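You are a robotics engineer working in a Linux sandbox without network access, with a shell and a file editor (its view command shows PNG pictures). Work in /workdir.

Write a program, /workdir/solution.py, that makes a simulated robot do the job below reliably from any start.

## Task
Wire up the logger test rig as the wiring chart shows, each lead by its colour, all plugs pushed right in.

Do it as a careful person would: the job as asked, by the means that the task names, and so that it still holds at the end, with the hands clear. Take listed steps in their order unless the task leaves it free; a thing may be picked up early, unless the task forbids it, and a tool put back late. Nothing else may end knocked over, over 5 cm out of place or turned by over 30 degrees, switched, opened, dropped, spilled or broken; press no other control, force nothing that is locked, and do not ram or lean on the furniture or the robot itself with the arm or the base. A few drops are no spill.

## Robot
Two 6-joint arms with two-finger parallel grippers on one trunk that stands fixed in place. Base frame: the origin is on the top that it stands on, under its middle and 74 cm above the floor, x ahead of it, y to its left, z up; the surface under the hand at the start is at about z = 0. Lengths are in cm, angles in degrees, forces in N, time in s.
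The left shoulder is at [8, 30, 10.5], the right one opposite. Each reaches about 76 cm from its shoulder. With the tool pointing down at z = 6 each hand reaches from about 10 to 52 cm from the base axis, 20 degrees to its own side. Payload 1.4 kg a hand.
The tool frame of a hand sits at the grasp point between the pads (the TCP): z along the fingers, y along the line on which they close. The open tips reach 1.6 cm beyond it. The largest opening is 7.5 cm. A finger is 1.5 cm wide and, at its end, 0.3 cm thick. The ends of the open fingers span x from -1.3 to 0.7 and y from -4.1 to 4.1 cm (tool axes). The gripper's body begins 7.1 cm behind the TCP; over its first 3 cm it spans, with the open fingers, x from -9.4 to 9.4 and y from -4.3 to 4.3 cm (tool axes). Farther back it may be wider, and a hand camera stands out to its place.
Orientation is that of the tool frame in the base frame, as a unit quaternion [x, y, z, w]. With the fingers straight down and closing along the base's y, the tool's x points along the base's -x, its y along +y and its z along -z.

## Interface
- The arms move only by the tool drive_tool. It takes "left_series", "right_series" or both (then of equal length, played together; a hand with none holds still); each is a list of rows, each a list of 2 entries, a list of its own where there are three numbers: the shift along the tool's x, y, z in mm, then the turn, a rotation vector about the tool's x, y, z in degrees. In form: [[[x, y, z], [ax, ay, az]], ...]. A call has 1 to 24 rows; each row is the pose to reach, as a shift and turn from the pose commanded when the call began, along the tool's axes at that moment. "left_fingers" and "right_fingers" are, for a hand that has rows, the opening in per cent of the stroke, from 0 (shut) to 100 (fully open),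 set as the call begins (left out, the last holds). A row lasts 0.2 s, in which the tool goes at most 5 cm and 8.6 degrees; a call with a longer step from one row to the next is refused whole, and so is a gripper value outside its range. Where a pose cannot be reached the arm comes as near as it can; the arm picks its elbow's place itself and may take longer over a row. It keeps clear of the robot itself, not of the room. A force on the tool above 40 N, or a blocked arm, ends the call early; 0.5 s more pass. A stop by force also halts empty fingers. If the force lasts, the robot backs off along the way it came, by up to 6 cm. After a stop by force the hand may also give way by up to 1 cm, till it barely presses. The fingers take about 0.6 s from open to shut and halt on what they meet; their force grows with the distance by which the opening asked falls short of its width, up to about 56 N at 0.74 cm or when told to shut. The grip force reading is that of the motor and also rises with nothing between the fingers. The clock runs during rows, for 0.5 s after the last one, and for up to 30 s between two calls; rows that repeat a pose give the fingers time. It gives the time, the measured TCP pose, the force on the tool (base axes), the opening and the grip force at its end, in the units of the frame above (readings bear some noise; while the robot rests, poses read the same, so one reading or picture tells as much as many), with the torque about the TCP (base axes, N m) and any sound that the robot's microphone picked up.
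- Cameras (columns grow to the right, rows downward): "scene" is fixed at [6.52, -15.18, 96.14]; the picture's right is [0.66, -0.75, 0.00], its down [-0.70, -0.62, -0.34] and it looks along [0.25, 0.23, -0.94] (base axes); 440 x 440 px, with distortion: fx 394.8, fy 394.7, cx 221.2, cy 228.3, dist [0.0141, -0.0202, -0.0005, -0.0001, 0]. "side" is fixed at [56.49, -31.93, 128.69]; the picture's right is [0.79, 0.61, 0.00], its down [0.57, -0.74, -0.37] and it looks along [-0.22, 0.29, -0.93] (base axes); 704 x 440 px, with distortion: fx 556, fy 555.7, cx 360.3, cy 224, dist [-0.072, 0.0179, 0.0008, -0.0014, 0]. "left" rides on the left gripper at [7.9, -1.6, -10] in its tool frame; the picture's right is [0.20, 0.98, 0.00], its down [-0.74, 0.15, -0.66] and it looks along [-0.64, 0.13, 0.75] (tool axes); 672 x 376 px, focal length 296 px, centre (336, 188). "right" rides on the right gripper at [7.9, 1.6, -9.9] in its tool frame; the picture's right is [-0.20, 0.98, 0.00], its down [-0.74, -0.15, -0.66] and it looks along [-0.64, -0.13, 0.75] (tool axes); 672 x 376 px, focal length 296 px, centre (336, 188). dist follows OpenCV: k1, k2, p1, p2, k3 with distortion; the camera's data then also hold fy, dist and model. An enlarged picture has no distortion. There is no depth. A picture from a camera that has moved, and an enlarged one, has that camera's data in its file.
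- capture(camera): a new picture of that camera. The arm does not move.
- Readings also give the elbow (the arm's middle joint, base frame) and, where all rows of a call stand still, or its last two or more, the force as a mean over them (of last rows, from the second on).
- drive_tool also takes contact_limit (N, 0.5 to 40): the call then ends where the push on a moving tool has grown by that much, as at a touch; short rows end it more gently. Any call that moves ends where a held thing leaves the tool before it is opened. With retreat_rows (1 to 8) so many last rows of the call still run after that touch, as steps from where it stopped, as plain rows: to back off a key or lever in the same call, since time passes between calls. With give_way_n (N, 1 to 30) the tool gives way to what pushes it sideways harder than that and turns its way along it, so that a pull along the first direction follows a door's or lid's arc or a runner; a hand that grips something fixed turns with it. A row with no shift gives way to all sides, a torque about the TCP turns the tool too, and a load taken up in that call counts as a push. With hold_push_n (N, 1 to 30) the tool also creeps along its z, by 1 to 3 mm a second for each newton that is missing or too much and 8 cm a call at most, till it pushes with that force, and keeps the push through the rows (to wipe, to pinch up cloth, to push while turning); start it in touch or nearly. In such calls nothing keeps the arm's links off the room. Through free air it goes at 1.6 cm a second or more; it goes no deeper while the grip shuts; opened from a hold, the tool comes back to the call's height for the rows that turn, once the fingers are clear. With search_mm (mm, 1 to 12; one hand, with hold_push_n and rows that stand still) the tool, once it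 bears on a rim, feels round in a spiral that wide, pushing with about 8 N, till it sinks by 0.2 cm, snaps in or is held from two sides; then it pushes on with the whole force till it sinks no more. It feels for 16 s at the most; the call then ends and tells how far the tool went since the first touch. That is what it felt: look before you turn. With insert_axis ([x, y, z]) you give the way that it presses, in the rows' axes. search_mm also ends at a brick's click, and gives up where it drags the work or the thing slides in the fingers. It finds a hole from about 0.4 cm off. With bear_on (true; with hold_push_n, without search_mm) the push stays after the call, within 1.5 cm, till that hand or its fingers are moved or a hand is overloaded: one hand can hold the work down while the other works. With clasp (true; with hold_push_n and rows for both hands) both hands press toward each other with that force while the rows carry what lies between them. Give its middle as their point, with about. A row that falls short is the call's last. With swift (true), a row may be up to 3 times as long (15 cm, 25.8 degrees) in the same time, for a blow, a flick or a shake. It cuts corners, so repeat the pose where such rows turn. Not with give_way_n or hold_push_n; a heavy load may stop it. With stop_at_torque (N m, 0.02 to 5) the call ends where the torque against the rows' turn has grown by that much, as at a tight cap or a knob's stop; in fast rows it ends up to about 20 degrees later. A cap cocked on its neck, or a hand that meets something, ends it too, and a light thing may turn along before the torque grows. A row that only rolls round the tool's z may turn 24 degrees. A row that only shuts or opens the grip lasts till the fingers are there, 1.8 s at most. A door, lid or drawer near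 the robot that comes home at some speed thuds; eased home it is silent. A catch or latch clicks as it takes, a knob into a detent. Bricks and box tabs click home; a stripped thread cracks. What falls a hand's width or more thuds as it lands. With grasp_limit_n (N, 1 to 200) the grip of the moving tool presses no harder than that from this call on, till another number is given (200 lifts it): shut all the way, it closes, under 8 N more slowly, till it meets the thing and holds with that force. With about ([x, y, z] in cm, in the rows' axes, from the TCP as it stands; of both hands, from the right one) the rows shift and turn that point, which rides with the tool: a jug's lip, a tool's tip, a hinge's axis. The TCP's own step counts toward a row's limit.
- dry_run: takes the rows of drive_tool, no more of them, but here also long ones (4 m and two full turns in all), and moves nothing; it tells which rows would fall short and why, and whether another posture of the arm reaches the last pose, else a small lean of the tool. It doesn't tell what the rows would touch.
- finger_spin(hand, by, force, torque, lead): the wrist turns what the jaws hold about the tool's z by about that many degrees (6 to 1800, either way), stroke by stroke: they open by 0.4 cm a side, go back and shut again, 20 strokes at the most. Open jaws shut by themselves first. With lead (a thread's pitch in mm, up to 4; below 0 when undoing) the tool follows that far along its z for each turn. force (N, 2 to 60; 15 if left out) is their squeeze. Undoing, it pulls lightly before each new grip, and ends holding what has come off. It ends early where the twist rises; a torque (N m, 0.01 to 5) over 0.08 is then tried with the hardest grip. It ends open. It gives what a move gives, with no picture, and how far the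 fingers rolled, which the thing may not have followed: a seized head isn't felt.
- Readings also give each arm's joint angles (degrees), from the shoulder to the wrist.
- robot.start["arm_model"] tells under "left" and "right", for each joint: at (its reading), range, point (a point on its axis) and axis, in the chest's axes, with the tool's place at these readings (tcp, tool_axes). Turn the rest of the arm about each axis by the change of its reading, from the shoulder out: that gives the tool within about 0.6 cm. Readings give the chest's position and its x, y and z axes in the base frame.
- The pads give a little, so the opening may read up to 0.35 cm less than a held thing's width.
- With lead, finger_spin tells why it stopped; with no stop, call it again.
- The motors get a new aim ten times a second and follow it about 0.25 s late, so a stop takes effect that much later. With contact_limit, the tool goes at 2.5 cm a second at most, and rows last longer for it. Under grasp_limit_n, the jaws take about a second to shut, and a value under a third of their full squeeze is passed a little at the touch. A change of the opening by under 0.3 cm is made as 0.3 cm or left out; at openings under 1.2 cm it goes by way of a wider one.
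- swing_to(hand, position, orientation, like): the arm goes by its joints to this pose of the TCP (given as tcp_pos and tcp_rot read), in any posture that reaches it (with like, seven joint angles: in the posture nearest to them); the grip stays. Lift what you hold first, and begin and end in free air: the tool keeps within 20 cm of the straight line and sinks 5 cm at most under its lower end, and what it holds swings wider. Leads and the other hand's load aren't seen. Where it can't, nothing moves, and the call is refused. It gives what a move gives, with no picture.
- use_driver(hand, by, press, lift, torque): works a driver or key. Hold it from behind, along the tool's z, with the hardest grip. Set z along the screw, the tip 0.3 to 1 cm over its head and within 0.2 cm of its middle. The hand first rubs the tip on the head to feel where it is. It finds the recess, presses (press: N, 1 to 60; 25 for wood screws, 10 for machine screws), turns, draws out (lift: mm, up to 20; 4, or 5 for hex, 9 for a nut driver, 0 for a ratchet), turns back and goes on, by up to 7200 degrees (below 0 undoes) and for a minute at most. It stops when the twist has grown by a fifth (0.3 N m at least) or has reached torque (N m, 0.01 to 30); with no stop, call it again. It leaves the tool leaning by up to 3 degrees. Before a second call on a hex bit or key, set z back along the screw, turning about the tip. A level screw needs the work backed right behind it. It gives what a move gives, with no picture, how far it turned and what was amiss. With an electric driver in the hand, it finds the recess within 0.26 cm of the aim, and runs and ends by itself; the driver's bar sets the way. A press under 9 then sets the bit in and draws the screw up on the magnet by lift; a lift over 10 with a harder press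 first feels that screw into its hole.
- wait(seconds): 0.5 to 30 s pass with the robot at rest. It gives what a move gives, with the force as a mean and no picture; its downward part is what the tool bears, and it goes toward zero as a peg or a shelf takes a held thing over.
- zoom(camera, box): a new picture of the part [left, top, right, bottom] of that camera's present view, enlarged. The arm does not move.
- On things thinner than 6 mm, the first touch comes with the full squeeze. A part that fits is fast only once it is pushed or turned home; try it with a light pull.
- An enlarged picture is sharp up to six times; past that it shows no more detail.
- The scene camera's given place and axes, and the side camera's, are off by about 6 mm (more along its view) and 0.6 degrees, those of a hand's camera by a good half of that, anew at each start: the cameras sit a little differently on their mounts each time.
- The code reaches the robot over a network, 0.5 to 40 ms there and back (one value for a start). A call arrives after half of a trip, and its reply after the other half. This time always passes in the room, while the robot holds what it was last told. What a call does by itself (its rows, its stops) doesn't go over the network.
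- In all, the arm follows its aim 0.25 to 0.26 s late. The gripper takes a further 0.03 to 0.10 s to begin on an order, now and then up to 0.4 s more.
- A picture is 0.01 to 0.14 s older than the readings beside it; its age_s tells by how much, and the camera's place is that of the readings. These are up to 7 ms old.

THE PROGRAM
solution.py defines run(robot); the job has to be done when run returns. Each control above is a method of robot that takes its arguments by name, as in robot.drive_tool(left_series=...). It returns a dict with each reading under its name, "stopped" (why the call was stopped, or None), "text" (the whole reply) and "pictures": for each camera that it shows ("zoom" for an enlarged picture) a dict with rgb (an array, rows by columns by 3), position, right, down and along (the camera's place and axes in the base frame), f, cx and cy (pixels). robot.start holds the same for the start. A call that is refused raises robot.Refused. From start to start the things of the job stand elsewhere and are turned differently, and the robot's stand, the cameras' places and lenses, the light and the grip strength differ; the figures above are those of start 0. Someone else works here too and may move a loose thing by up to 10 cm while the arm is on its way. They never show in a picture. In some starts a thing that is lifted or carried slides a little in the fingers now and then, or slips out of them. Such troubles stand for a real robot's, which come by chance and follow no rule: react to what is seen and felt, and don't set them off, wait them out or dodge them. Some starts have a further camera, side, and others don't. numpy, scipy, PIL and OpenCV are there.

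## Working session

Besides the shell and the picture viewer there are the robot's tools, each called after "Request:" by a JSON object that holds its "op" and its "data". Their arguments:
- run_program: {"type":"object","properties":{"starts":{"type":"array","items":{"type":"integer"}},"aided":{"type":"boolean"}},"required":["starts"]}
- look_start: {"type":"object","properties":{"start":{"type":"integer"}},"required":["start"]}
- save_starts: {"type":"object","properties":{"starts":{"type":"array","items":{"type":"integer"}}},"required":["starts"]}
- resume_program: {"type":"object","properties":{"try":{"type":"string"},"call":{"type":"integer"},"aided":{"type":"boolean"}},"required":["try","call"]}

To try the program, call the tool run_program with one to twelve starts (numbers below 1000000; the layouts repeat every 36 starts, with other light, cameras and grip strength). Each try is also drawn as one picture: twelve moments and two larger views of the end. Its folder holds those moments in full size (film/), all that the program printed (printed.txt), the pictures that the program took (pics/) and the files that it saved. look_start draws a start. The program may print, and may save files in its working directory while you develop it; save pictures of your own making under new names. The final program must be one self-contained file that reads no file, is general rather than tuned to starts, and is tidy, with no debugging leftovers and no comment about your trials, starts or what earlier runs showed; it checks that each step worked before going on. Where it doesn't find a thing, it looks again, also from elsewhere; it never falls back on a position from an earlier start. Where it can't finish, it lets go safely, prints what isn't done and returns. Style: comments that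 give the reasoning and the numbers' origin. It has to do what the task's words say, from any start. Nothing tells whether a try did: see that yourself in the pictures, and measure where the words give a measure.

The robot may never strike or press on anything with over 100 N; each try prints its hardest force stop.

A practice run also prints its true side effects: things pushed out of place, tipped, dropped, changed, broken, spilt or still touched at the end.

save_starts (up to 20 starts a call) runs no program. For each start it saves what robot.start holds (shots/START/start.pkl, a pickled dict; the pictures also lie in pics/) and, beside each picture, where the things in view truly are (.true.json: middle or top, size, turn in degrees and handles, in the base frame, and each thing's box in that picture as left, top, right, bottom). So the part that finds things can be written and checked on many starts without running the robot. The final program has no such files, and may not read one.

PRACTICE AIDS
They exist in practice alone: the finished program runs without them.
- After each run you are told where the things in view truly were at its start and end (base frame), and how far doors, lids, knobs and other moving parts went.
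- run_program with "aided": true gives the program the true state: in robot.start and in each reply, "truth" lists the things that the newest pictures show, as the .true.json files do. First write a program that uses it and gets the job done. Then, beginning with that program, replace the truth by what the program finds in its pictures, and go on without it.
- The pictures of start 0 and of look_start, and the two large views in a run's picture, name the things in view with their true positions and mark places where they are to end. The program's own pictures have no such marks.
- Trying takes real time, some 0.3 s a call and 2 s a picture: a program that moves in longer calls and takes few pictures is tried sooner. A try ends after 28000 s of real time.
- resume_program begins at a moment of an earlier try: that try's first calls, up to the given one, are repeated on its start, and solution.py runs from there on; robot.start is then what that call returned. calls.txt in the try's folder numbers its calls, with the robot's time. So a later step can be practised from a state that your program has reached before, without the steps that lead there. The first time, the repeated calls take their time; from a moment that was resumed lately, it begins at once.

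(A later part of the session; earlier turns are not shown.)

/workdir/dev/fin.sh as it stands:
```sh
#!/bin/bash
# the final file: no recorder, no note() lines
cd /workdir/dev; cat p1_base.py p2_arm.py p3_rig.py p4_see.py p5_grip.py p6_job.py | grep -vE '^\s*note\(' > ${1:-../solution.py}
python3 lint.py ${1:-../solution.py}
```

```bash
cd /workdir/dev; sed -n 80,700p p6_job.py
```

```text
            target = arm.leaning([x, middle + y * arm.side, z], tilt=25)
            if target is not None:
                arm.swing(target)
                view = arm.look()
                if arm.calibration.count:
                    return view
        raise Trouble('the rig was not found')

    def survey(self):
        """Each arm learns its errors from views of the rig, and sees the leads on its half meanwhile."""
        sightings = {colour: [] for colour in CHART}
        for arm, other in (self.arms, self.arms[::-1]):
            views = [self.find_rig(self.use(arm), other)]
            # Near and far, turned and upright: that tells the joints' offsets from the camera's.
            for x, y, z, yaw, tilt in ((-10, 10, 8, -20, 35), (-9, 16, 8, 25, 35), (-14, 8, 16, 0, 4),
                                       (-24, 8, 16, 0, 8), (-24, 28, 16, 0, 8), (-14, 28, 16, 0, 4)):
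                target = arm.leaning([x, 3 + y * arm.side, z], yaw * arm.side, tilt)
                if target is not None:
                    with contextlib.suppress(*self.mishaps):        # a view from short of the place serves too
                        arm.move(target)
                    views.append(arm.look(1.5))
            for view in views:
                view.T = arm.camera_of(view)
            arm.wood = np.median([wood for wood in map(wood_colour, views) if wood is not None], axis=0)
            for view in views[-4:]:
                for score, colour, plug in spot_plugs(view, list(CHART)):
                    sightings[colour].append((score + 0.5 * surroundings(view, plug), plug))
        self.places = {colour: [plug for _, plug in distinct(seen)[:2]] for colour, seen in sightings.items()}
        note('places', {c: [np.round(p[:2, 3]).tolist() for p in v] for c, v in self.places.items()})

    def find(self, colour):
        """A lead's loose plugs: looks where they should be, from several sides, then all over the bench."""
        wanted = len(set(CHART[colour]) - self.filled)
        hints = [middle_of(plug) for plug in self.places[colour] if not times_at(plug, self.doubted)]
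        hints += [[-6, SOCKETS[socket], BODY_FLAT] for socket in CHART[colour] if socket in self.filled or not hints]
        last = np.mean(hints, axis=0)
        others = sorted(itertools.product((1, -9, -19, -28), (-40, -25, -10, 6, 22, 38), [BODY_FLAT]),
                        key=lambda place: np.linalg.norm(place - last))
        near = [(last, 0), *((hint, 0) for hint in hints if np.linalg.norm(hint - last) > 8), (last, 9), (last, -9)]
        looks = near + [(place, 0) for place in others]

        def doubt(plug):
            """Far from where it should be, only a plug in full view is believed: spacers look much alike."""
            gap = np.linalg.norm(hints - middle_of(plug), axis=1).min()
            return 0.15 * times_at(plug, self.doubted) + np.interp(gap, [10, 18], [0, 0.35])

        sightings = []
        for count, (place, aside) in enumerate(looks):
            for view in self.look_at(place, 32, 4, aside, 15) or ():
                sightings += [(merit - doubt(plug), plug) for merit, plug in lying_plugs(view, colour)]
            note('find', colour, [(round(float(m), 2), np.round(p[:2, 3], 1).tolist()) for m, p in distinct(sightings)[:4]])
            # The longer the search, the more it pays to take a close look at something half hidden.
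            least = np.interp(count, [0, len(near) - 1, len(looks) - 2, len(looks) - 1], [1.2, 1.05, 0.95, 0.5])
            found = [plug for merit, plug in distinct(sightings)[:wanted] if merit > least]
            # A plug that hides will come out when the other end of its lead is lifted.
            if len(found) == wanted or (found and count >= len(near) - 1):
                return found
        raise Trouble('no loose plug was seen')

    def study(self, colour, guess, arms):
        """Looks at a loose plug from both sides, from above and from behind. Gives its pose and the leads round it."""
        pairs = []
        for arm in arms:
            if len(pairs) < 3:
                seen = (self.look_at(middle_of(guess), 20, back, aside * arm.side, 15, [arm])
                        for back, aside in ((4, 0), (4, 9), (13, 0), (4, -9), (13, 9), (4, 15)))
                pairs = max(pairs, list(itertools.islice(filter(None, seen), 4)), key=len)
        views = [view for _, view in pairs]
        plug, edges = locate(views, colour, guess)
        cable = max((cable_share(view, colour, plug) for view in views), default=0)
        note('study', colour, middle_of(plug), heading(plug), float(plug[2, 0]), edges, cable, view=views, plug=plug)
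        if edges < 0.5 or cable < 0.4 or times_at(plug, map(in_socket, self.filled)):
            self.doubted.append(guess)
            raise Trouble('the plug was not where it had been seen')
        return plug, Clutter([whole for whole, _ in pairs], plug, colour, self.filled)

    # -- picking up and putting down

    def plan(self, plug, socket, clutter):
        """How to fetch a plug: the arm, the grip, the tool's pose in it, and the way down to it.

        What has failed at this place counts against a grip, and so does shifting a plug again and again.
        """
        failed = [grip for _, place, grip in self.tried if apart(place, plug) < 1.2]
        shifts = sum(grip.kind != 'plugging' for wanted, _, grip in self.tried if wanted == socket)

        def cost(grip):
            tool = grip.on(plug, clutter.bend)
            return (grip.cost + max(clutter.intrusion(shifted(tool, [0, 0, up]), grip.opening) for up in (0, PERCH))
                    + sum(0.6 * (grip.kind == old.kind) + 0.3 * (grip.back == old.back) + 0.2 * (grip.roll == old.roll)
                          for old in failed)
                    + 0.4 * shifts * (grip.kind != 'plugging')
                    + 3 * (grip.kind == 'cable' and middle_of(plug)[2] > 1.2))       # its cable is not on the bench

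        arms = self.nearer_arms((plug[1, 3] + SOCKETS[socket]) / 2)
        takers = [arm for arm in arms if serves(arm, socket)]
        tips = [[x, 0, FINGER[0, 0]] for x in (FINGER[0, 1], FINGER_REAR)]
        for grip in sorted(GRIPS, key=cost):
            tool = grip.on(plug, clutter.bend)
            perch = shifted(tool, [0, 0, PERCH])
            if clearance([tool, perch], grip.opening, self.filled) > 0.2:
                for arm in takers if grip.kind == 'plugging' else arms:
                    way = arm.reaches(tool) and clutter.way_out(arm, perch, 0, tips)
                    if way:
                        note('plan', socket, arm.name, grip.kind, np.array(grip[2:]), clutter.bend, 'cost', float(cost(grip)), float(cost(GRIPS[0])))
                        self.tried.append((socket, plug, grip))
                        return arm, grip, tool, way[::-1]
        raise Trouble('the plug lies where no hand gets at it')

    def take_hold(self, colour, plug, grip, tool, entry):
        """Closes the fingers on a loose plug.

        They come in shut and open only just above it, so that no lead that runs overhead gets between them.
        """
        arm = self.arm
        self.travel(entry, opening=0)
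        arm.move(shifted(tool, [0, 0, PERCH]), step=1.0)
        arm.fingers(grip.opening)
        # On their way the fingers may have brushed its lead and shifted it.
        view = arm.zoom(middle_of(plug), 7)
        seen, edges = fit_plug([view], plug, [0.1, 0.3, 0.05, 20, 1, 4], 0.25)
        note('perch', edges, colour_share(view, colour, plug), difference(seen, plug), view=view, plug=seen)
        if edges > 0.65:
            tool, plug = tool @ pose([0, tool[:3, 1] @ (middle_of(seen) - middle_of(plug)), 0]), seen
        elif colour_share(view, colour, plug) < 0.2:
            raise Trouble('the plug has moved')
        if arm.settle(shifted(tool, [0, 0, PERCH]), 0.2) > 1 or arm.settle(tool, 0.2) > 0.7:
            raise Trouble('something holds the hand off')
        closing, (least, most) = (FIRM, 200), HELD_WIDTHS       # other widths mean nothing, or something else as well
        if grip.kind == 'cable':
            # It lies so low that the tips have to touch the bench. Held gently, it reads 0.2.
            arm.follow([shifted(tool, [0, 0, -down]) for down in (0.3, 0.6, 0.6)])
            closing, least, most = (0, 12), 0.06, 0.9
        with contextlib.suppress(Trouble):      # a thing that rolls between the pads is reported as lost
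            arm.fingers(*closing)
        note('closed', arm.opening, (arm.reply['stopped'] or '')[30:50], difference(arm.tool, tool)[:3], np.array(arm.strain))
        if not least < arm.opening < most:
            raise Trouble('the fingers did not close on the plug alone')
        self.held, self.trail = pinched(inv(arm.tool) @ plug, arm.opening), [tool]

    def haul(self, *ends, most=2):
        """Moves the held plug 2.5 cm at a time, and stops if its lead or another has caught.

        The arm gives about 1 cm to 1.5 N, so it lags long before it would pull a plug out.
        """
        for T in route(self.arm.goal, ends, 2.5, 15):
            lag = self.arm.move(T, step=1.3)
            note('lag', float(lag), T[:3, 3]) if lag > 0.7 else 0
            if lag > most:
                self.snags.append(T @ self.held)
                raise Caught('a lead has caught')
            self.trail.append(T)

    def retrace(self, poses):
        """Takes the held plug back along its trail, as long as nothing holds it back with over 5 N."""
        for T in poses[::-1]:
            if self.arm.move(T, step=1.5) > 3.5:
                return

    def snagging(self, tools):
        """How much a way with the held plug is like those on which a lead has caught: up to 1 for each."""
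        return sum(max(1 - min(apart(T @ self.held, snag) for T in tools) / 4, 0) for snag in self.snags)

    def let_go(self):
        self.trail = []
        self.arm.fingers(OPENING - 0.3)
        try:
            self.arm.move(self.arm.tool @ pose([0, 0, -5]), step=1.0)
        except Trouble:     # the arm is folded up too far for that
            self.arm.move(shifted(self.arm.tool, [1, 0, 4]), step=1.0)

    def move_aside(self, plug, socket, clutter):
        """Draws the held plug along under the other leads to a better place, turning it toward the rig."""
        start, flat = shifted(self.trail[0], [0, 0, 0.5]), lying(middle_of(plug), heading(plug))
        takers = [arm for arm in self.arms if serves(arm, socket)]
        axis = apply(self.held, np.outer(np.arange(PIN_LENGTH, -4, -0.7), [1, 0, 0]))       # from the pin's tip back

        def way_to(goal):
            return route(start, [goal @ inv(flat) @ start], 1.5, 12)

        def cost(goal):
            usual, way = GRIPS[0].on(goal), way_to(goal)
            return (clutter.intrusion(usual, OPENING + 1) + max(1.5 - clearance([usual], OPENING, self.filled), 0)
                    + 0.5 * max(clutter.intrusion(T, HELD_WIDTHS[1]) for T in way) + 2 * self.snagging(way)
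                    + clutter.sweeping(route(start, way[-1:], 0.7, 6), axis)
                    + 0.07 * apart(goal, plug) + 0.006 * abs(heading(goal)) + 0.02 * abs(goal[1, 3] - SOCKETS[socket])
                    + (0 if any(arm.reaches(usual) for arm in takers) else 3 + 0.2 * abs(goal[1, 3] - SOCKETS[socket])))

        goals = [lying(middle_of(plug) + [*by, 0], kept * heading(plug))
                 for by in itertools.product(np.arange(-9, 10, 1.5), repeat=2) if 2.5 < np.hypot(*by) < 9.1
                 for kept in (0, 0.5, 1)]
        for goal in sorted(goals, key=cost):
            way = way_to(goal)
            if (keeps_off_rig([start, *way], axis[:1])
                    and clearance(way, HELD_WIDTHS[1], self.filled) > 0 and all(map(self.arm.reaches, way[::-3]))):
                note('aside', middle_of(goal), heading(goal), float(cost(goal)))
                self.haul(start, way[-1], shifted(way[-1], [0, 0, -0.45]))
                self.let_go()
                return goal
        raise Trouble('there is no better place for the plug')

    def check_grip(self):
        """Measures how the plug sits between the fingers, in which it may slide and tip."""
        arm = self.arm
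        if not HELD_WIDTHS[0] < arm.opening < HELD_WIDTHS[1]:
            raise Trouble('the plug has slipped')
        view = arm.zoom(middle_of(arm.tool @ self.held), 6)
        tool = view.T @ inv(arm.camera_on_tool)
        last = tool @ pinched(self.held, arm.opening)
        ahead, up = last[:3, 0], np.cross(tool[:3, 1], last[:3, 0])
        guesses = [pose(middle_of(last) + ahead * slid + up * sunk, rot(tool[:3, 1] * tipped) @ last[:3, :3])
                   @ pose([BODY_LENGTH / 2, 0, 0])
                   for tipped, slid, sunk in itertools.product((0, 10, -10, 22, -22), (0, 0.5, -0.5), (0, 0.25, -0.25))]
        plug, edges = best_fit([view], guesses, [0.3, 0.1, 0.2, 20, 5, 1.5])
        note('grip', edges, difference(plug, tool @ self.held), view=view, plug=plug)
        if edges < 0.55:
            raise Trouble('the plug is not seen clearly in the fingers')
        self.held = inv(tool) @ plug

    # -- plugging in

    def tip(self, socket):
        """Where the held plug's pin ends, counted from the middle of a socket's mouth."""
        return apply(self.arm.tool @ self.held, [PIN_LENGTH, 0, 0]) - mouth(socket)

    def lead_pin(self, socket, roll, rows):
        """Leads the pin's tip through rows of (depth, left, up, push)."""
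        poses = [tool_for(self.held, shifted(in_socket(socket, depth), [0, left, up]), roll)
                 for depth, left, up, _ in rows]
        self.arm.follow(poses, [row[3] for row in rows], mouth(socket))
        return self.tip(socket)

    def carry(self, socket, clutter):
        """Lifts the held plug out from among the leads, and brings it before a socket. Gives the hand's roll."""
        arm = self.arm
        axis = apply(self.held, [[x, 0, 0] for x in (PIN_LENGTH, 0, -BODY_LENGTH / 2)])
        drags = itertools.product((0, 1.5, 3), (0, 1.5, -1.5, 3, -3))
        way = clutter.way_out(arm, self.trail[0], arm.opening, axis, drags)
        if way is None:
            raise Trouble('there is no way out for the plug')
        self.haul(shifted(way[0], [0, 0, 0.5]), way[-1])
        self.check_grip()
        roll = socket_roll(arm, self.held, socket)
        if roll is None:
            raise Trouble('the plug sits askew in the fingers')
        note('room', clearance([tool_for(self.held, in_socket(socket), roll)], arm.opening), roll)
        target, ends = tool_for(self.held, in_socket(socket, -1.6), roll), []
        for T in (arm.tool, target):        # both ends of the trip along the rig keep 1.5 cm from it
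            points = apply(T, hand_points(HELD_WIDTHS[1]))
            front = max(points[points[:, 2] < T[2, 3] + 4, 0].max(), (T @ self.held)[0, 3] + PIN_LENGTH)
            ends.append(shifted(T, [min(-1.5 - front, 0), 0, CARRY_Z - (T @ self.held)[2, 3]]))
        try:
            self.haul(*ends, target)
        except Caught:      # a lead that has got round the fingers slides off them high over the rig's front
            high = [shifted(T, [3.5, 0, SAFE_Z - CARRY_Z]) for T in ends]
            note('high', all(map(arm.reaches, high)))
            if not all(map(arm.reaches, high)):
                raise
            self.haul(ends[0], *high, ends[1], target)
        return roll

    def enter(self, socket, roll):
        """Gets the pin into the hole, which takes it from 0.2 cm off at most.

        Straight at it first, then feeling round in a spiral, then about points round the aim.
        """
        arm = self.arm
        straight = [(-0.3, 0, 0, 0), (-0.1, 0, 0, 1), (0.1, 0, 0, 2)]
        spiral = [(min(0.15 * k - 0.3, 0.15), 0.025 * k * np.cos(k), 0.025 * k * np.sin(k), min(0.5 * k, 1.5))
                  for k in range(22)]
        aims = [(0, 0)] * 3 + [(0, 0.25), (0, -0.25), (0.25, 0), (-0.25, 0)]
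        for count, aim in enumerate(aims):
            arm.look(0.6)
            self.check_grip()
            arm.settle(tool_for(self.held, shifted(in_socket(socket, -0.55), [0, *aim]), roll))
            rows = np.array((spiral if count > 1 else straight) + [(0.3, 0, 0, 3)] * 2) + [0, *aim, 0]
            depth, left, up = self.lead_pin(socket, roll, rows)
            note('tap', socket, np.array([depth, left, up]), np.array(arm.strain))
            # On the rim the tip stays at -0.1; in the hole it runs freely to 0.3, and 7 N take it to 0.8.
            if 0.08 < depth < 0.7:
                depth, *aside = self.lead_pin(socket, roll, [(0.5, left, up, 5)] + [(0.7, left, up, 7)] * 2)
                note('in', depth, np.array(aside))
                if depth > 0.5 and np.hypot(aside[0] - left, aside[1] - up) < 0.3:
                    return
            self.lead_pin(socket, roll, [(0, left, up, 0), (-0.4, left, up, -1), (-0.8, 0, 0, -1), (-1.2, 0, 0, 0)])
        self.filled.add(socket)     # so that it gets a close look, which tells if the rig has slid
        raise Trouble(f'the pin did not find {socket}')

    def push_home(self, socket, roll):
        """Pushes harder each time till the plug snaps in, which takes about 14 N. Gives whether it did.

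        Each push eases off within its call: one that lasts would read as a blocked arm.
        """
        left, up = np.clip(self.tip(socket)[1:], -0.15, 0.15)

        def push(*steps):
            depth = min(self.tip(socket)[0] + 0.3, SEATED)
            with contextlib.suppress(Trouble):      # whatever stopped it, the look afterwards tells
                self.lead_pin(socket, roll, [(depth, left, up, force) for force in steps])
            note('push', steps, self.tip(socket), self.arm.heard, self.arm.reply['stopped'] or '')

        for most in (14, 16, 18):
            push(9, most - 3, most, most, most - 4, 8)
            snapped = 'snap' in self.arm.heard
            # Deeper than 1.42 the plug is home already, or it slides in the fingers, or the whole rig gives way.
            if snapped or self.tip(socket)[0] > 1.42 or self.arm.opening < HELD_WIDTHS[0]:
                break
        if snapped:     # the snap comes 0.1 before the end
            push(11, 14, 14, 10, 8)
        push(6, 3, 1, 0)
        return snapped

    def plug_in(self, socket, roll):
        """Puts the held plug into the socket before it, and lets go."""
        self.enter(socket, roll)
        self.filled.add(socket)     # whatever happens from here on, a look at the socket comes next
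        # A pin that has wedged stops 0.5 short and needs a new grip. Deeper than that, a lead lies between.
        if not self.push_home(socket, roll) and (self.tip(socket)[0] > 0.92 or np.abs(self.arm.strain).max() > 1):
            self.pull_out(socket, roll)
            raise Trouble('a lead has caught on the pin')
        self.let_go()

    def pull_out(self, socket, roll):
        """Pulls harder each time till the held plug comes out of its socket, which takes 5 to 8 N."""
        for most in (5, 8, 11):
            pulls = [(0.8, 0, 0, -most / 2), (0.7, 0, 0, -most), (0.6, 0, 0, -most), (-0.5, 0, 0, -2)]
            depth = self.lead_pin(socket, roll, pulls + [(-1.6, 0, 0, 0)] * 2)[0]
            note('pull', most, float(depth), self.arm.heard, self.arm.opening)
            if depth < -0.5:
                return
        self.let_go()       # any more would drag the rig along
        raise Trouble('the plug does not come out')

    def close_view(self, socket, aside):
        """An enlarged picture of a socket from above, its place set right by the socket's rim; or None."""
        views = self.look_at(middle_of(in_socket(socket)), 9, 2, aside)
        if not views:
            return None
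        whole, view = views
        shift = rim_shift(view, socket)
        if shift is not None:
            # The rig may slide from 16 N on. It has if two views in a row are off by twice the usual error.
            self.strays = self.strays + 1 if abs(shift[0]) > 0.2 else 0
            note('slid', self.strays, socket, shift) if self.strays else 0
            if self.strays > 1:
                for arm in self.arms:
                    arm.calibration.loosen(1.5 * abs(shift[0]))
            if self.strays != 1:
                pixel = whole.project(mouth(socket) + shift)
                self.arm.calibration.keep(whole, [(list(SOCKETS).index(socket), pixel)])
            view.T = shifted(view.T, -shift)
        return view

    def inspect(self, socket):
        """Looks down on a socket, and notes whether its plug is in it and right in. Gives the plug's depth."""
        guesses = [in_socket(socket, SEATED - out) for out in (0, 0.35, 0.7, 1.05)]
        fits, edges, depth = [], 0, 0
        for view in filter(None, (self.close_view(socket, aside) for aside in (0, 7, -7))):
            plug, edges = best_fit([view], guesses, [0.25, 0.05, 0.005, 20, 0.1, 2.5])
            share = colour_share(view, COLOUR_OF[socket], plug)
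            note('inspect', socket, float(plug[0, 3] + PIN_LENGTH), edges, share, view=view, plug=plug)
            fits.append((edges * (share > 0.4), plug[0, 3] + PIN_LENGTH))
            edges = max(fits)[0]
            depth = np.mean([seen for agreement, seen in fits if agreement > edges - 0.1])
            # One view is good to 0.02. In doubt, more are taken.
            if edges > 0.7 and depth > SEATED and not self.strays:
                break
        self.filled.discard(socket)
        self.home.discard(socket)
        if edges > 0.55:
            self.filled.add(socket)
            # Plugs that are right in read 1.30, those at their catch 1.21; a taut lead may keep them there.
            # So one in doubt is pushed again, but twice at most.
            if depth > (1.255, 1.235, 1.17)[min(self.pushes[socket], 2)]:
                self.home.add(socket)
        return depth

    def grip_plugged(self, socket, depth):
        """Grips a plug in a socket, well back. Gives the hand's roll."""
        self.held = inv(grip_pose(pose(), 38, 2.1))
        for arm in self.nearer_arms(SOCKETS[socket]):
            roll = socket_roll(arm, self.held, socket)
            if roll is not None:
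                tool = tool_for(self.held, in_socket(socket, min(depth, SEATED)), roll)
                self.use(arm)
                self.travel(tool @ pose([0, 0, -3]), OPENING - 0.3)
                arm.move(tool, step=1.0)
                arm.settle(tool)
                arm.fingers(FIRM)
                return roll
        raise Trouble(f'no arm reaches {socket}')

    def untangle(self, socket):
        """Unplugs a half-wired lead, draws it up out of the others, lays it on top of them and plugs it in again.

        The lead is 40 cm long. To get that high, the hand has to lean back till its fingers are level.
        """
        colour, y, other = COLOUR_OF[socket], SOCKETS[socket], SOCKETS[OTHER_END[socket]]
        self.inspect(OTHER_END[socket])
        if OTHER_END[socket] in self.filled:        # the plug that gave trouble has got in after all
            return
        roll = self.grip_plugged(socket, SEATED)
        target = tool_for(self.held, in_socket(socket, -1.6), roll)
        above = shifted(target, [0, 0, 4])
        # The loose end is to land beyond the other leads, and toward its own socket.
        for x, share in itertools.product((-19, -16, -13), (1, 0.7, 0.4)):
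            landing = y + share * (other - y)
            way = [above, *(pose(position, tool_axes(0, tilt)) for position, tilt in (
                ([-8, y, 25], 75), ([-11, y, 51], 100), ([x, landing, 48], 100),
                ([x, landing, 38], 85), ([x + 2, y, 20], 55))), above]
            if all(map(self.arm.reaches, route(target, way, 8, 30))):
                break
        else:
            raise Trouble('the arm cannot lift the lead clear')
        note('untangle', socket, x, share)
        self.home.discard(socket)
        self.pull_out(socket, roll)
        self.trail = [shifted(target, [-2, 0, 0])]
        try:
            self.haul(*way, target, most=3)     # about 4.5 N; 6 N would lever the plug out of the fingers
            self.places[colour] = [lying([x, landing], 0)]
        except Caught:
            note('knotted')
            self.arm.move(*self.trail[:0:-1], target, step=1.5)
        del self.trail[1:]
        self.filled.discard(socket)
        self.looped.discard(colour)
        self.plug_in(socket, roll)

    # -- the whole

    def moves(self):
        """The loose plugs, each with a socket for it, as (colour, plug, socket), the best to go on with first."""
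        plugs, legs = {}, []
        for colour, sockets in CHART.items():
            loose = self.places[colour][:len(set(sockets) - self.filled)]
            plugs.update({Site(colour, *np.round(plug[:2, 3], 1), round(heading(plug))): plug for plug in loose})
            legs += [Leg(socket, loose[0][1, 3] if loose else SOCKETS[OTHER_END[socket]], colour in self.looped)
                     for socket in sockets if socket in self.filled]
        return [(site.colour, plugs[site], socket) for site, socket in next_move(plugs, legs)]

    def place_plug(self, colour):
        """Takes one of a lead's loose plugs to its socket, or, if it lies badly, to a better place."""
        self.places[colour] = self.find(colour)
        _, guess, socket = next(move for move in self.moves() if move[0] == colour)
        others = [other for other in self.places[colour] if other is not guess]
        arms = sorted(self.nearer_arms(guess[1, 3]),
                      key=lambda arm: not (arm.reaches(grip_pose(guess)) and serves(arm, socket)))
        plug, clutter = self.study(colour, guess, arms)
        arm, grip, tool, way = self.plan(plug, socket, clutter)
        self.use(arm)
        self.take_hold(colour, plug, grip, tool, way[0])
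        clutter.part(way, 0)
        clutter.part([way[-1], tool], arm.opening)
        if grip.kind != 'plugging':
            self.places[colour] = others + [self.move_aside(plug, socket, clutter)]
            return
        self.plug_in(socket, self.carry(socket, clutter))
        first = SOCKETS[OTHER_END[socket]]
        if OTHER_END[socket] in self.filled and (plug[1, 3] - first) * (SOCKETS[socket] - first) < 0:
            self.looped.add(colour)
        self.places[colour], self.failures[colour] = others, 0

    def advance(self, colour):
        """Does the next thing that a lead needs."""
        plugged = [socket for socket in CHART[colour] if socket in self.filled]
        unchecked = [socket for socket in plugged if socket not in self.home]
        for socket in unchecked:
            depth = self.inspect(socket)
            if socket in self.filled - self.home:
                self.pushes[socket] += 1
                self.push_home(socket, self.grip_plugged(socket, depth))
                self.let_go()
            elif OTHER_END[socket] not in self.filled:      # the lead has drawn its other plug along
                self.places[colour] = self.find(colour)
        if unchecked:
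            return
        if plugged and self.failures[colour] >= 2:
            self.failures[colour] = -1      # it gets three attempts before the next time
            self.untangle(plugged[0])
        else:
            self.place_plug(colour)

    def attempt(self, step, subject):
        """Does a step. If it fails, a held plug goes back the way it came, and the hand comes up empty."""
        try:
            step(subject)
        except self.mishaps as trouble:
            note('TROUBLE', subject, trouble)
            print(f'Setback with {subject}: {trouble}')
            self.failures[subject] += 1
            with contextlib.suppress(*self.mishaps):
                if self.trail and self.arm.opening > self.arm.asked + 0.06:
                    self.retrace(self.trail)
            with contextlib.suppress(*self.mishaps):
                if self.arm and (self.trail or self.arm.tool[2, 3] < SAFE_Z - 1):
                    self.let_go()

    def wire(self):
        """Goes on till each lead is done or has had 12 steps, of which it needs 4 if all goes well."""
        steps = collections.Counter()
        while True:
            # First what has just been pushed in is checked, then leads are sought whose place is unknown.
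            urgent = [COLOUR_OF[socket] for socket in SOCKETS if socket in self.filled - self.home]
            urgent += [colour for colour in CHART if not self.places[colour] and not steps[colour]]
            queue = [colour for colour in urgent + [colour for colour, _, _ in self.moves()] + list(CHART)
                     if steps[colour] < 12 and not self.home >= set(CHART[colour])]
            if not queue:
                return
            steps[queue[0]] += 1
            self.attempt(self.advance, queue[0])

    def run(self):
        self.survey()
        for _ in range(3):
            self.wire()
            # Work on later leads may have pulled at earlier ones, so every socket is checked again.
            for socket in SOCKETS:
                self.attempt(self.inspect, socket)
            note('round', len(self.home))
            if len(self.home) == len(SOCKETS):
                break


def run(robot):
    job = Job(robot)
    try:
        job.run()
    except job.mishaps as trouble:
        print(f'Stopped: {trouble}.')
    with contextlib.suppress(*job.mishaps):
        job.park()
    missing = [f'the {COLOUR_OF[socket]} plug in {socket}' for socket in SOCKETS if socket not in job.home]
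    print('Not done: ' + ', '.join(missing) + '.' if missing else 'All 14 plugs are right in.')
```

```bash
cd /workdir/dev; cat > t_end.py <<'E'
import pickle,sys,numpy as np
D=pickle.load(open(f'../runs/{sys.argv[1]}/log.pkl','rb'))
seen={}
for i,e in enumerate(D['log']):
    r=e[2]
    if isinstance(r,dict) and r.get('truth'):
        for t in r['truth']:
            if 'plug' in t['name'] and t['centre'][2]>4:
                seen[(t['name'],round(t['centre'][1]/1.7))]=(i,t['centre'],t.get('turn'),t.get('size'))
last=len(D['log'])
P=[(v[1][1],k[0],v) for k,v in seen.items() if v[0]>last-80]
P.sort()
c=np.array([p[2][1] for p in P]); k=np.polyfit(c[:,1],c[:,0],1)
for y,n,v in P: print(n,v,round(v[1][0]-np.polyval(k,y),3))
E
python3 t_end.py 055_start281
```

```text
green patch plug (1140, [43.5, -24.8, 4.6], None, [1.4, 1.2, 4.9]) 0.009
green patch plug (1140, [44.0, -8.8, 4.6], None, [1.4, 1.2, 4.9]) 0.008
yellow patch plug (1140, [44.1, -5.3, 4.6], None, [1.4, 1.2, 4.9]) -0.001
blue patch plug (1140, [44.2, -2.0, 4.6], None, [1.4, 1.2, 4.9]) -0.005
black patch plug (1140, [44.3, 1.4, 4.6], None, [1.4, 1.2, 4.9]) -0.011
red patch plug (1140, [44.4, 4.8, 4.6], None, [1.4, 1.2, 4.9]) -0.018
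yellow patch plug (1140, [44.6, 10.6, 4.5], None, [1.4, 1.2, 4.9]) 0.001
blue patch plug (1140, [44.7, 14.0, 4.6], None, [1.4, 1.2, 4.9]) -0.006
black patch plug (1140, [44.9, 19.7, 4.6], None, [1.4, 1.2, 4.9]) 0.016
red patch plug (1140, [45.0, 23.2, 4.6], None, [1.4, 1.2, 4.9]) 0.006
```

```bash
cd /workdir/dev; ./fin.sh; cp ../solution.py old/final2.py; mkdir -p old/c15; cp p[1-6]_*.py old/c15/; wc -l ../solution.py; grep -nE "note\(|truth|open\(|pickle" ../solution.py; sed -n 1,330p ../solution.py
```

```text
1979 lines
1978 ../solution.py
966:    """Fits a plug from one guess after the other, till the edges agree as they do only for the truth."""
"""Wires up the logger test rig: seven leads, each by its colour, with all 14 plugs pushed right in.

A socket takes a pin from 0.2 cm off at most, while the arms' readings are some millimetres and
degrees off. So everything rests on the hand cameras:

1. Each arm looks at the rig's sockets and screws from several places. That gives the rig's place
   and the arm's own errors. Every later picture of the rig refines both.
2. The loose plugs are found by colour and shape. They are taken in the order in which the leads
   that are already in get least in the way.
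3. A plug is looked at from several sides, gripped where no other lead is caught, measured in the
   fingers, felt into its socket and pushed till it snaps.
4. Each plug's depth is then measured in a picture, and again at the end. Whatever is amiss is redone.

Lengths are in cm, angles in degrees, forces in N.
"""
import collections
import contextlib
import copy
import functools
import itertools

import cv2
import numpy as np
from scipy import ndimage
from scipy.spatial import KDTree
from scipy.spatial.transform import Rotation

# ---------------------------------------------------------------------------------------------
# The things of the job. Their sizes were measured in hand-camera pictures.
# ---------------------------------------------------------------------------------------------

# All places are given in the rig's frame: x into the sockets, y to the left along their row, z up
# from the bench, with the origin under the logger's middle socket.
# Sockets are 3.4 apart within a unit and 5.8 across units.
SOCKETS = {
    'SUPPLY PWR': 28.6, 'SUPPLY GND': 25.2, 'SENSOR SDA': 19.4, 'SENSOR SCL': 16.0,
    'LOGGER PWR': 10.2, 'LOGGER GND': 6.8, 'LOGGER SDA': 3.4, 'LOGGER SCL': 0.0,
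    'LOGGER TX': -3.4, 'LOGGER RX': -6.8, 'LOGGER PPS': -10.2,
    'RECEIVER TX': -16.0, 'RECEIVER RX': -19.4, 'RECEIVER PPS': -22.8}
SOCKET_Z = 4.6
RIG_BOX = np.array([[-0.05, -25.3, 0], [10, 31.1, 8.3]])      # the four units; their base plate is 0.5 wider
SCREWS_Y = (21.3, 14.1, 12.1, -12.1, -14.1, -24.7)   # lower corners of the three dark fronts
SCREW_Z = 1.4
LANDMARKS = np.array([[0, y, SOCKET_Z] for y in SOCKETS.values()] + [[-0.025, y, SCREW_Z] for y in SCREWS_Y])

# The wiring chart that stands behind the rig, line by line.
CHART = {
    'red': ('SUPPLY PWR', 'LOGGER PWR'),
    'black': ('SUPPLY GND', 'LOGGER GND'),
    'blue': ('SENSOR SDA', 'LOGGER SDA'),
    'yellow': ('SENSOR SCL', 'LOGGER SCL'),
    'green': ('LOGGER TX', 'RECEIVER RX'),
    'orange': ('LOGGER RX', 'RECEIVER TX'),
    'white': ('LOGGER PPS', 'RECEIVER PPS')}
COLOUR_OF = {socket: colour for colour, sockets in CHART.items() for socket in sockets}
OTHER_END = {one: other for sockets in CHART.values() for one, other in (sockets, sockets[::-1])}

HANDS = ('left', 'right')
WIDE_OPEN = 7.5     # the fingers' whole stroke; it also clears the hand camera's view


class Trouble(Exception):
    """A step did not work out. The job then tidies up, looks again and tries anew."""


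class Caught(Trouble):
    """A lead holds the hand back."""


# ---------------------------------------------------------------------------------------------
# Geometry. Poses are 4 x 4 matrices.
# ---------------------------------------------------------------------------------------------

def rot(vector):
    """Rotation matrix of a rotation vector in degrees."""
    return cv2.Rodrigues(np.radians(np.asarray(vector, float)))[0]


def rotvec(matrix):
    return Rotation.from_matrix(matrix).as_rotvec(degrees=True)


def pose(position=(0, 0, 0), rotation=np.eye(3)):
    T = np.eye(4)
    T[:3, :3], T[:3, 3] = rotation, position
    return T


def inv(T):
    return pose(-T[:3, :3].T @ T[:3, 3], T[:3, :3].T)


def apply(T, points):
    return np.asarray(points, float) @ T[:3, :3].T + T[:3, 3]


def shifted(T, by):
    return pose(T[:3, 3] + by, T[:3, :3])


def nudge(values):
    """The pose of a shift (cm) and a rotation vector (degrees)."""
    return pose(values[:3], rot(values[3:]))


def difference(A, B):
    """Shift and rotation vector, in the axes that both are given in, that take pose B to pose A."""
    return np.r_[A[:3, 3] - B[:3, 3], rotvec(A[:3, :3] @ B[:3, :3].T)]


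def heading(T):
    """Direction of a frame's x axis seen from above, in degrees."""
    return np.degrees(np.arctan2(T[1, 0], T[0, 0]))


def route(start, ends, step, turn):
    """Poses along straight lines through `ends`, at most `step` cm and `turn` degrees apart."""
    path = [start]
    for end in ends:
        start, way = path[-1], difference(end, path[-1])
        count = int(max(np.linalg.norm(way[:3]) / step, np.linalg.norm(way[3:]) / turn)) + 1
        path += [pose(start[:3, 3] + way[:3] * k / count, rot(way[3:] * k / count) @ start[:3, :3])
                 for k in range(1, count + 1)]
    return path[1:]


def tool_axes(yaw, tilt):
    """Fingers down, closing across the heading `yaw`, their tips leaning ahead by `tilt`."""
    return rot([0, 0, yaw]) @ rot([0, -tilt, 0]) @ np.diag([-1.0, 1.0, -1.0])


class View:
    """One hand-camera picture, with the arm's state and the best estimate of where it was taken."""

    def __init__(self, picture, arm):
        self.rgb = np.ascontiguousarray(picture['rgb'])
        self.arm, self.joints, self.opening, self.filled = arm, arm.joints, arm.opening, set(arm.filled)
        self.f = picture['f']
        # The given centre counts from the picture's corner, arrays count from its first pixel's middle.
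        self.centre = np.array([picture['cx'], picture['cy']]) - 0.5
        axes = np.stack([picture['right'], picture['down'], picture['along']], axis=1)
        self.read = pose(picture['position'], Rotation.from_matrix(axes).as_matrix())
        self.lash = arm.lash
        self.T = arm.camera_of(self)

    def shares(self):
        return paint_shares(self.rgb, self.arm.wood)

    def tones(self):
        """The square root evens out the edges of dark and of bright things."""
        return cv2.GaussianBlur(np.sqrt(self.rgb.astype(np.float32)), (0, 0), 0.8)

    def blind(self):
        return blind(self)

    def project(self, points, T=None):
        local = apply(inv(self.T if T is None else T), points)
        return local[..., :2] / np.maximum(local[..., 2:], 0.5) * self.f + self.centre

    def rays(self, pixels):
        pixels = np.asarray(pixels, float)
        return np.concatenate([(pixels - self.centre) / self.f, np.ones_like(pixels[..., :1])], -1) @ self.T[:3, :3].T

    def slopes(self, points):
        """How the points' pixels move per cm that the points move: an array of 2 x 3 matrices."""
        local = apply(inv(self.T), points)
        J = np.zeros((len(local), 2, 3))
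        J[:, 0, 0] = J[:, 1, 1] = 1
        J[:, :, 2] = -local[:, :2] / local[:, 2:]
        return (J * (self.f / local[:, 2])[:, None, None]) @ self.T[:3, :3].T

    def inside(self, pixels, margin=0):
        size = np.array(self.rgb.shape[1::-1])
        return ((pixels >= margin) & (pixels <= size - 1 - margin)).all(axis=-1)

    def flatten(self, image, origin, across, down, size):
        """The picture as it would look printed on the plane origin + column * across + row * down."""
        K = np.array([[self.f, 0, self.centre[0]], [0, self.f, self.centre[1]], [0, 0, 1]])
        H = K @ self.T[:3, :3].T @ np.stack([across, down, origin - self.T[:3, 3]], axis=1)
        flat = cv2.warpPerspective(image, H, size, flags=cv2.INTER_LINEAR | cv2.WARP_INVERSE_MAP)
        columns, rows = np.meshgrid(np.arange(size[0]), np.arange(size[1]))
        flat[H[2, 0] * columns + H[2, 1] * rows + H[2, 2] < 1] = 0      # behind the camera
        return flat


# ---------------------------------------------------------------------------------------------
# The arms
# ---------------------------------------------------------------------------------------------

class Arm:
    """Kinematics and motion of one arm, in true poses rather than in those that the motors read.

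    `errors` holds what lies between the two, and is fitted to pictures by Calibration.
    """
    JOINTS = [0, 1, 3, 4, 5, 6]     # the readings list seven joints, of which the third is fixed
    BASE, OFFSETS, SAG, MOUNT = slice(0, 6), slice(6, 12), slice(12, 15), slice(15, 21)
    # BASE: the robot's place (cm) and turn (degrees) in the rig's frame. OFFSETS: of each joint
    # (degrees). SAG: of the three lifting joints (degrees per N m). MOUNT: the camera's shift and
    # turn on the hand. The spreads follow the robot's data sheet.
    USUAL = np.r_[-45, np.zeros(11), 0.04, 0.07, 0.25, np.zeros(6)]
    SPREAD = np.r_[50, 50, 0.6, 1.0, 1.0, 20, 0.1, 1.0, 1.0, 2.0, 2.0, 2.0, 0.02, 0.03, 0.1,
                   0.25, 0.25, 0.4, 0.35, 0.35, 0.35]
    # Measured on the arm: free play of the first joint to either side (degrees), how far each joint
    # trails its command through friction (degrees), and the joints' stiffness (N m per radian).
    LASH = 0.16
    FRICTION = np.array([0.2, 0.42, 0.4, 0.35, 0.3, 0.25])
    STIFFNESS = np.array([80, 80, 80, 10, 10, 10])
    TRIM = np.array([0, -0.1, -0.15, 0, 0, 0])      # first guess of what offsets the droop (degrees)
    STRAIN = np.array([2, 2, 2, 5, 5, 5])           # how far some 6 N at the fingertips bend the joints

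    def __init__(self, robot, name, filled):
        self.robot, self.name = robot, name
        self.filled = filled        # the job's set of sockets with a plug in them: these look different
        self.side = 1 if name == 'left' else -1
        model, chest = robot.start['arm_model'][name], np.array(robot.start['chest position'])
        self.zero = np.array(model['at'])[self.JOINTS]
        self.limits = np.array(model['range'])[self.JOINTS] + [1.2, -1.2]      # room for trim and friction
        self.limits[2, 0] = 18      # the arm is at full stretch with its elbow at 14, and must not fold over there
        self.points = np.array(model['point'])[self.JOINTS] + chest
        axes = np.array(model['axis'])[self.JOINTS]
        self.axes = axes / np.linalg.norm(axes, axis=1, keepdims=True)
        tool = Rotation.from_matrix(np.array(model['tool_axes']).T).as_matrix()
        self.tool_at_zero = pose(np.array(model['tcp']) + chest, tool)
        self.errors = self.USUAL.copy()
        self.trim, self.strain, self.margin = self.TRIM.copy(), 0, 0
        self.calibration, self.wood = Calibration(self), None
        self.joints, self.lash = self.zero, 0.0
        self.take(robot.start)
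        self.aim = self.read        # the pose last commanded, on which the next rows build
        self.meant = self.joints    # the joint readings that were meant by it
        self.asked = self.opening   # the opening last given to `fingers`
        self.lens = View(robot.start['pictures'][name], self)
        self.mount = inv(self.read) @ self.lens.read

    def take(self, reply):
        name, before = self.name, self.joints
        self.reply = reply
        self.opening = reply[name + '_width']
        # The joints are given to 0.1 degrees only; the tool's pose, given to 0.01 cm, sharpens them.
        read = pose(reply[name + '_tcp_pos'], Rotation.from_quat(reply[name + '_tcp_rot']).as_matrix())
        joints = np.array(reply[name + '_joint angles'])[self.JOINTS]
        now, J = self.jacobian(joints)
        weights = 1 / np.repeat([0.012, 0.06], 3)
        J, miss = weights[:, None] * J, weights * difference(read, now)
        self.joints = joints + np.linalg.solve(J.T @ J + np.eye(6) / 0.04 ** 2, J.T @ miss)
        self.read = self.chain(self.joints)[0]
        self.lash = float(np.clip(self.lash + before[0] - self.joints[0], -self.LASH, self.LASH))

    # -- kinematics

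    def chain(self, joints):
        """The tool's pose in the base frame, and each joint's axis and a point on it."""
        T, axes, points = np.eye(4), [], []
        for axis, point, angle in zip(self.axes, self.points, joints - self.zero):
            axes.append(T[:3, :3] @ axis)
            points.append(T[:3, :3] @ point + T[:3, 3])
            R = rot(axis * angle)
            T = T @ pose(point - R @ point, R)
        return T @ self.tool_at_zero, np.array(axes), np.array(points)

    def jacobian(self, joints):
        """The tool's pose, and its shift (cm) and turn (degrees) per degree of each joint."""
        T, axes, points = self.chain(joints)
        return T, np.hstack([np.radians(np.cross(axes, T[:3, 3] - points)), axes]).T

    def gravity(self, joints):
        """Torque of the arm's own weight on the three lifting joints (N m).

        The masses (kg) of upper arm, forearm and hand are rough: the sag per N m is fitted.
        """
        T, axes, points = self.chain(joints)
        loads = [((points[1] + points[2]) / 2, 1.2), ((points[2] + points[3]) / 2, 1.0),
                 (0.7 * points[4] + 0.3 * T[:3, 3], 1.2)]
        levers = [sum(mass * (middle - points[j]) for middle, mass in loads[j - 1:]) for j in (1, 2, 3)]
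        return -9.81 * np.cross(axes[1:4], levers)[:, 2] / 100

    def true_joints(self, joints, lash):
        return joints + self.errors[self.OFFSETS] + np.r_[lash, self.errors[self.SAG] * self.gravity(joints), 0, 0]

    @property
    def base(self):
        return nudge(self.errors[self.BASE])

    @property
    def tool(self):
        return self.base @ self.chain(self.true_joints(self.joints, self.lash))[0]

    @property
    def goal(self):
        return self.base @ self.chain(self.true_joints(self.meant, self.lash))[0]

    @property
    def camera_on_tool(self):
        return self.mount @ nudge(self.errors[self.MOUNT])

    def camera_of(self, view):
        hand = self.base @ self.chain(self.true_joints(view.joints, view.lash))[0]
        return hand @ inv(self.chain(view.joints)[0]) @ view.read @ nudge(self.errors[self.MOUNT])

    def solve(self, T, joints=None):
        """The joint readings at which the tool truly is at T, and what they miss it by.

        The miss is in cm, with 8 degrees counting as 1 cm. Out of reach, the tool comes as near as it can.
        """
        joints = np.clip(self.joints if joints is None else joints, *self.limits.T)
        goal, weights = inv(self.base) @ T, np.repeat([1, 1 / 8], 3)
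        for _ in range(50):
            now, J = self.jacobian(self.true_joints(joints, self.lash))
            J, miss = weights[:, None] * J, weights * difference(goal, now)
            # A joint that is drawn against its limit leaves the work to the others. Large misses damp the steps.
            pull = J.T @ miss
            J = J * np.where(pull < 0, joints > self.limits[:, 0], joints < self.limits[:, 1])
            step = np.linalg.solve(J.T @ J + (2e-5 + 1e-3 * np.linalg.norm(miss)) * np.eye(6), J.T @ miss)
            joints, before = np.clip(joints + step * 25 / max(25, np.abs(step).max()), *self.limits.T), joints
            if np.abs(joints - before).max() < 0.003:
                break
        return joints, np.linalg.norm(miss)

    def crowding(self, joints):
        """The outward shift that keeps the hand off the arm's own foot, which is 10.5 high; mostly zero.

        The robot stops where the camera comes within 9.7 cm of it or the fingers' root within 15.5.
        Both get 0.7 cm more here, and more again each time the robot stops all the same.
        """
        away = apply(self.chain(joints)[0], [self.mount[:3, 3], [-6, 0, -5.6]]) - self.points[0] * [1, 1, 0]
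        radii, over = np.add([10.4, 16.2], self.margin), np.maximum(away[:, 2] - 10.5, 0)
        needed = np.sqrt(np.maximum(radii ** 2 - over ** 2, 0))
```

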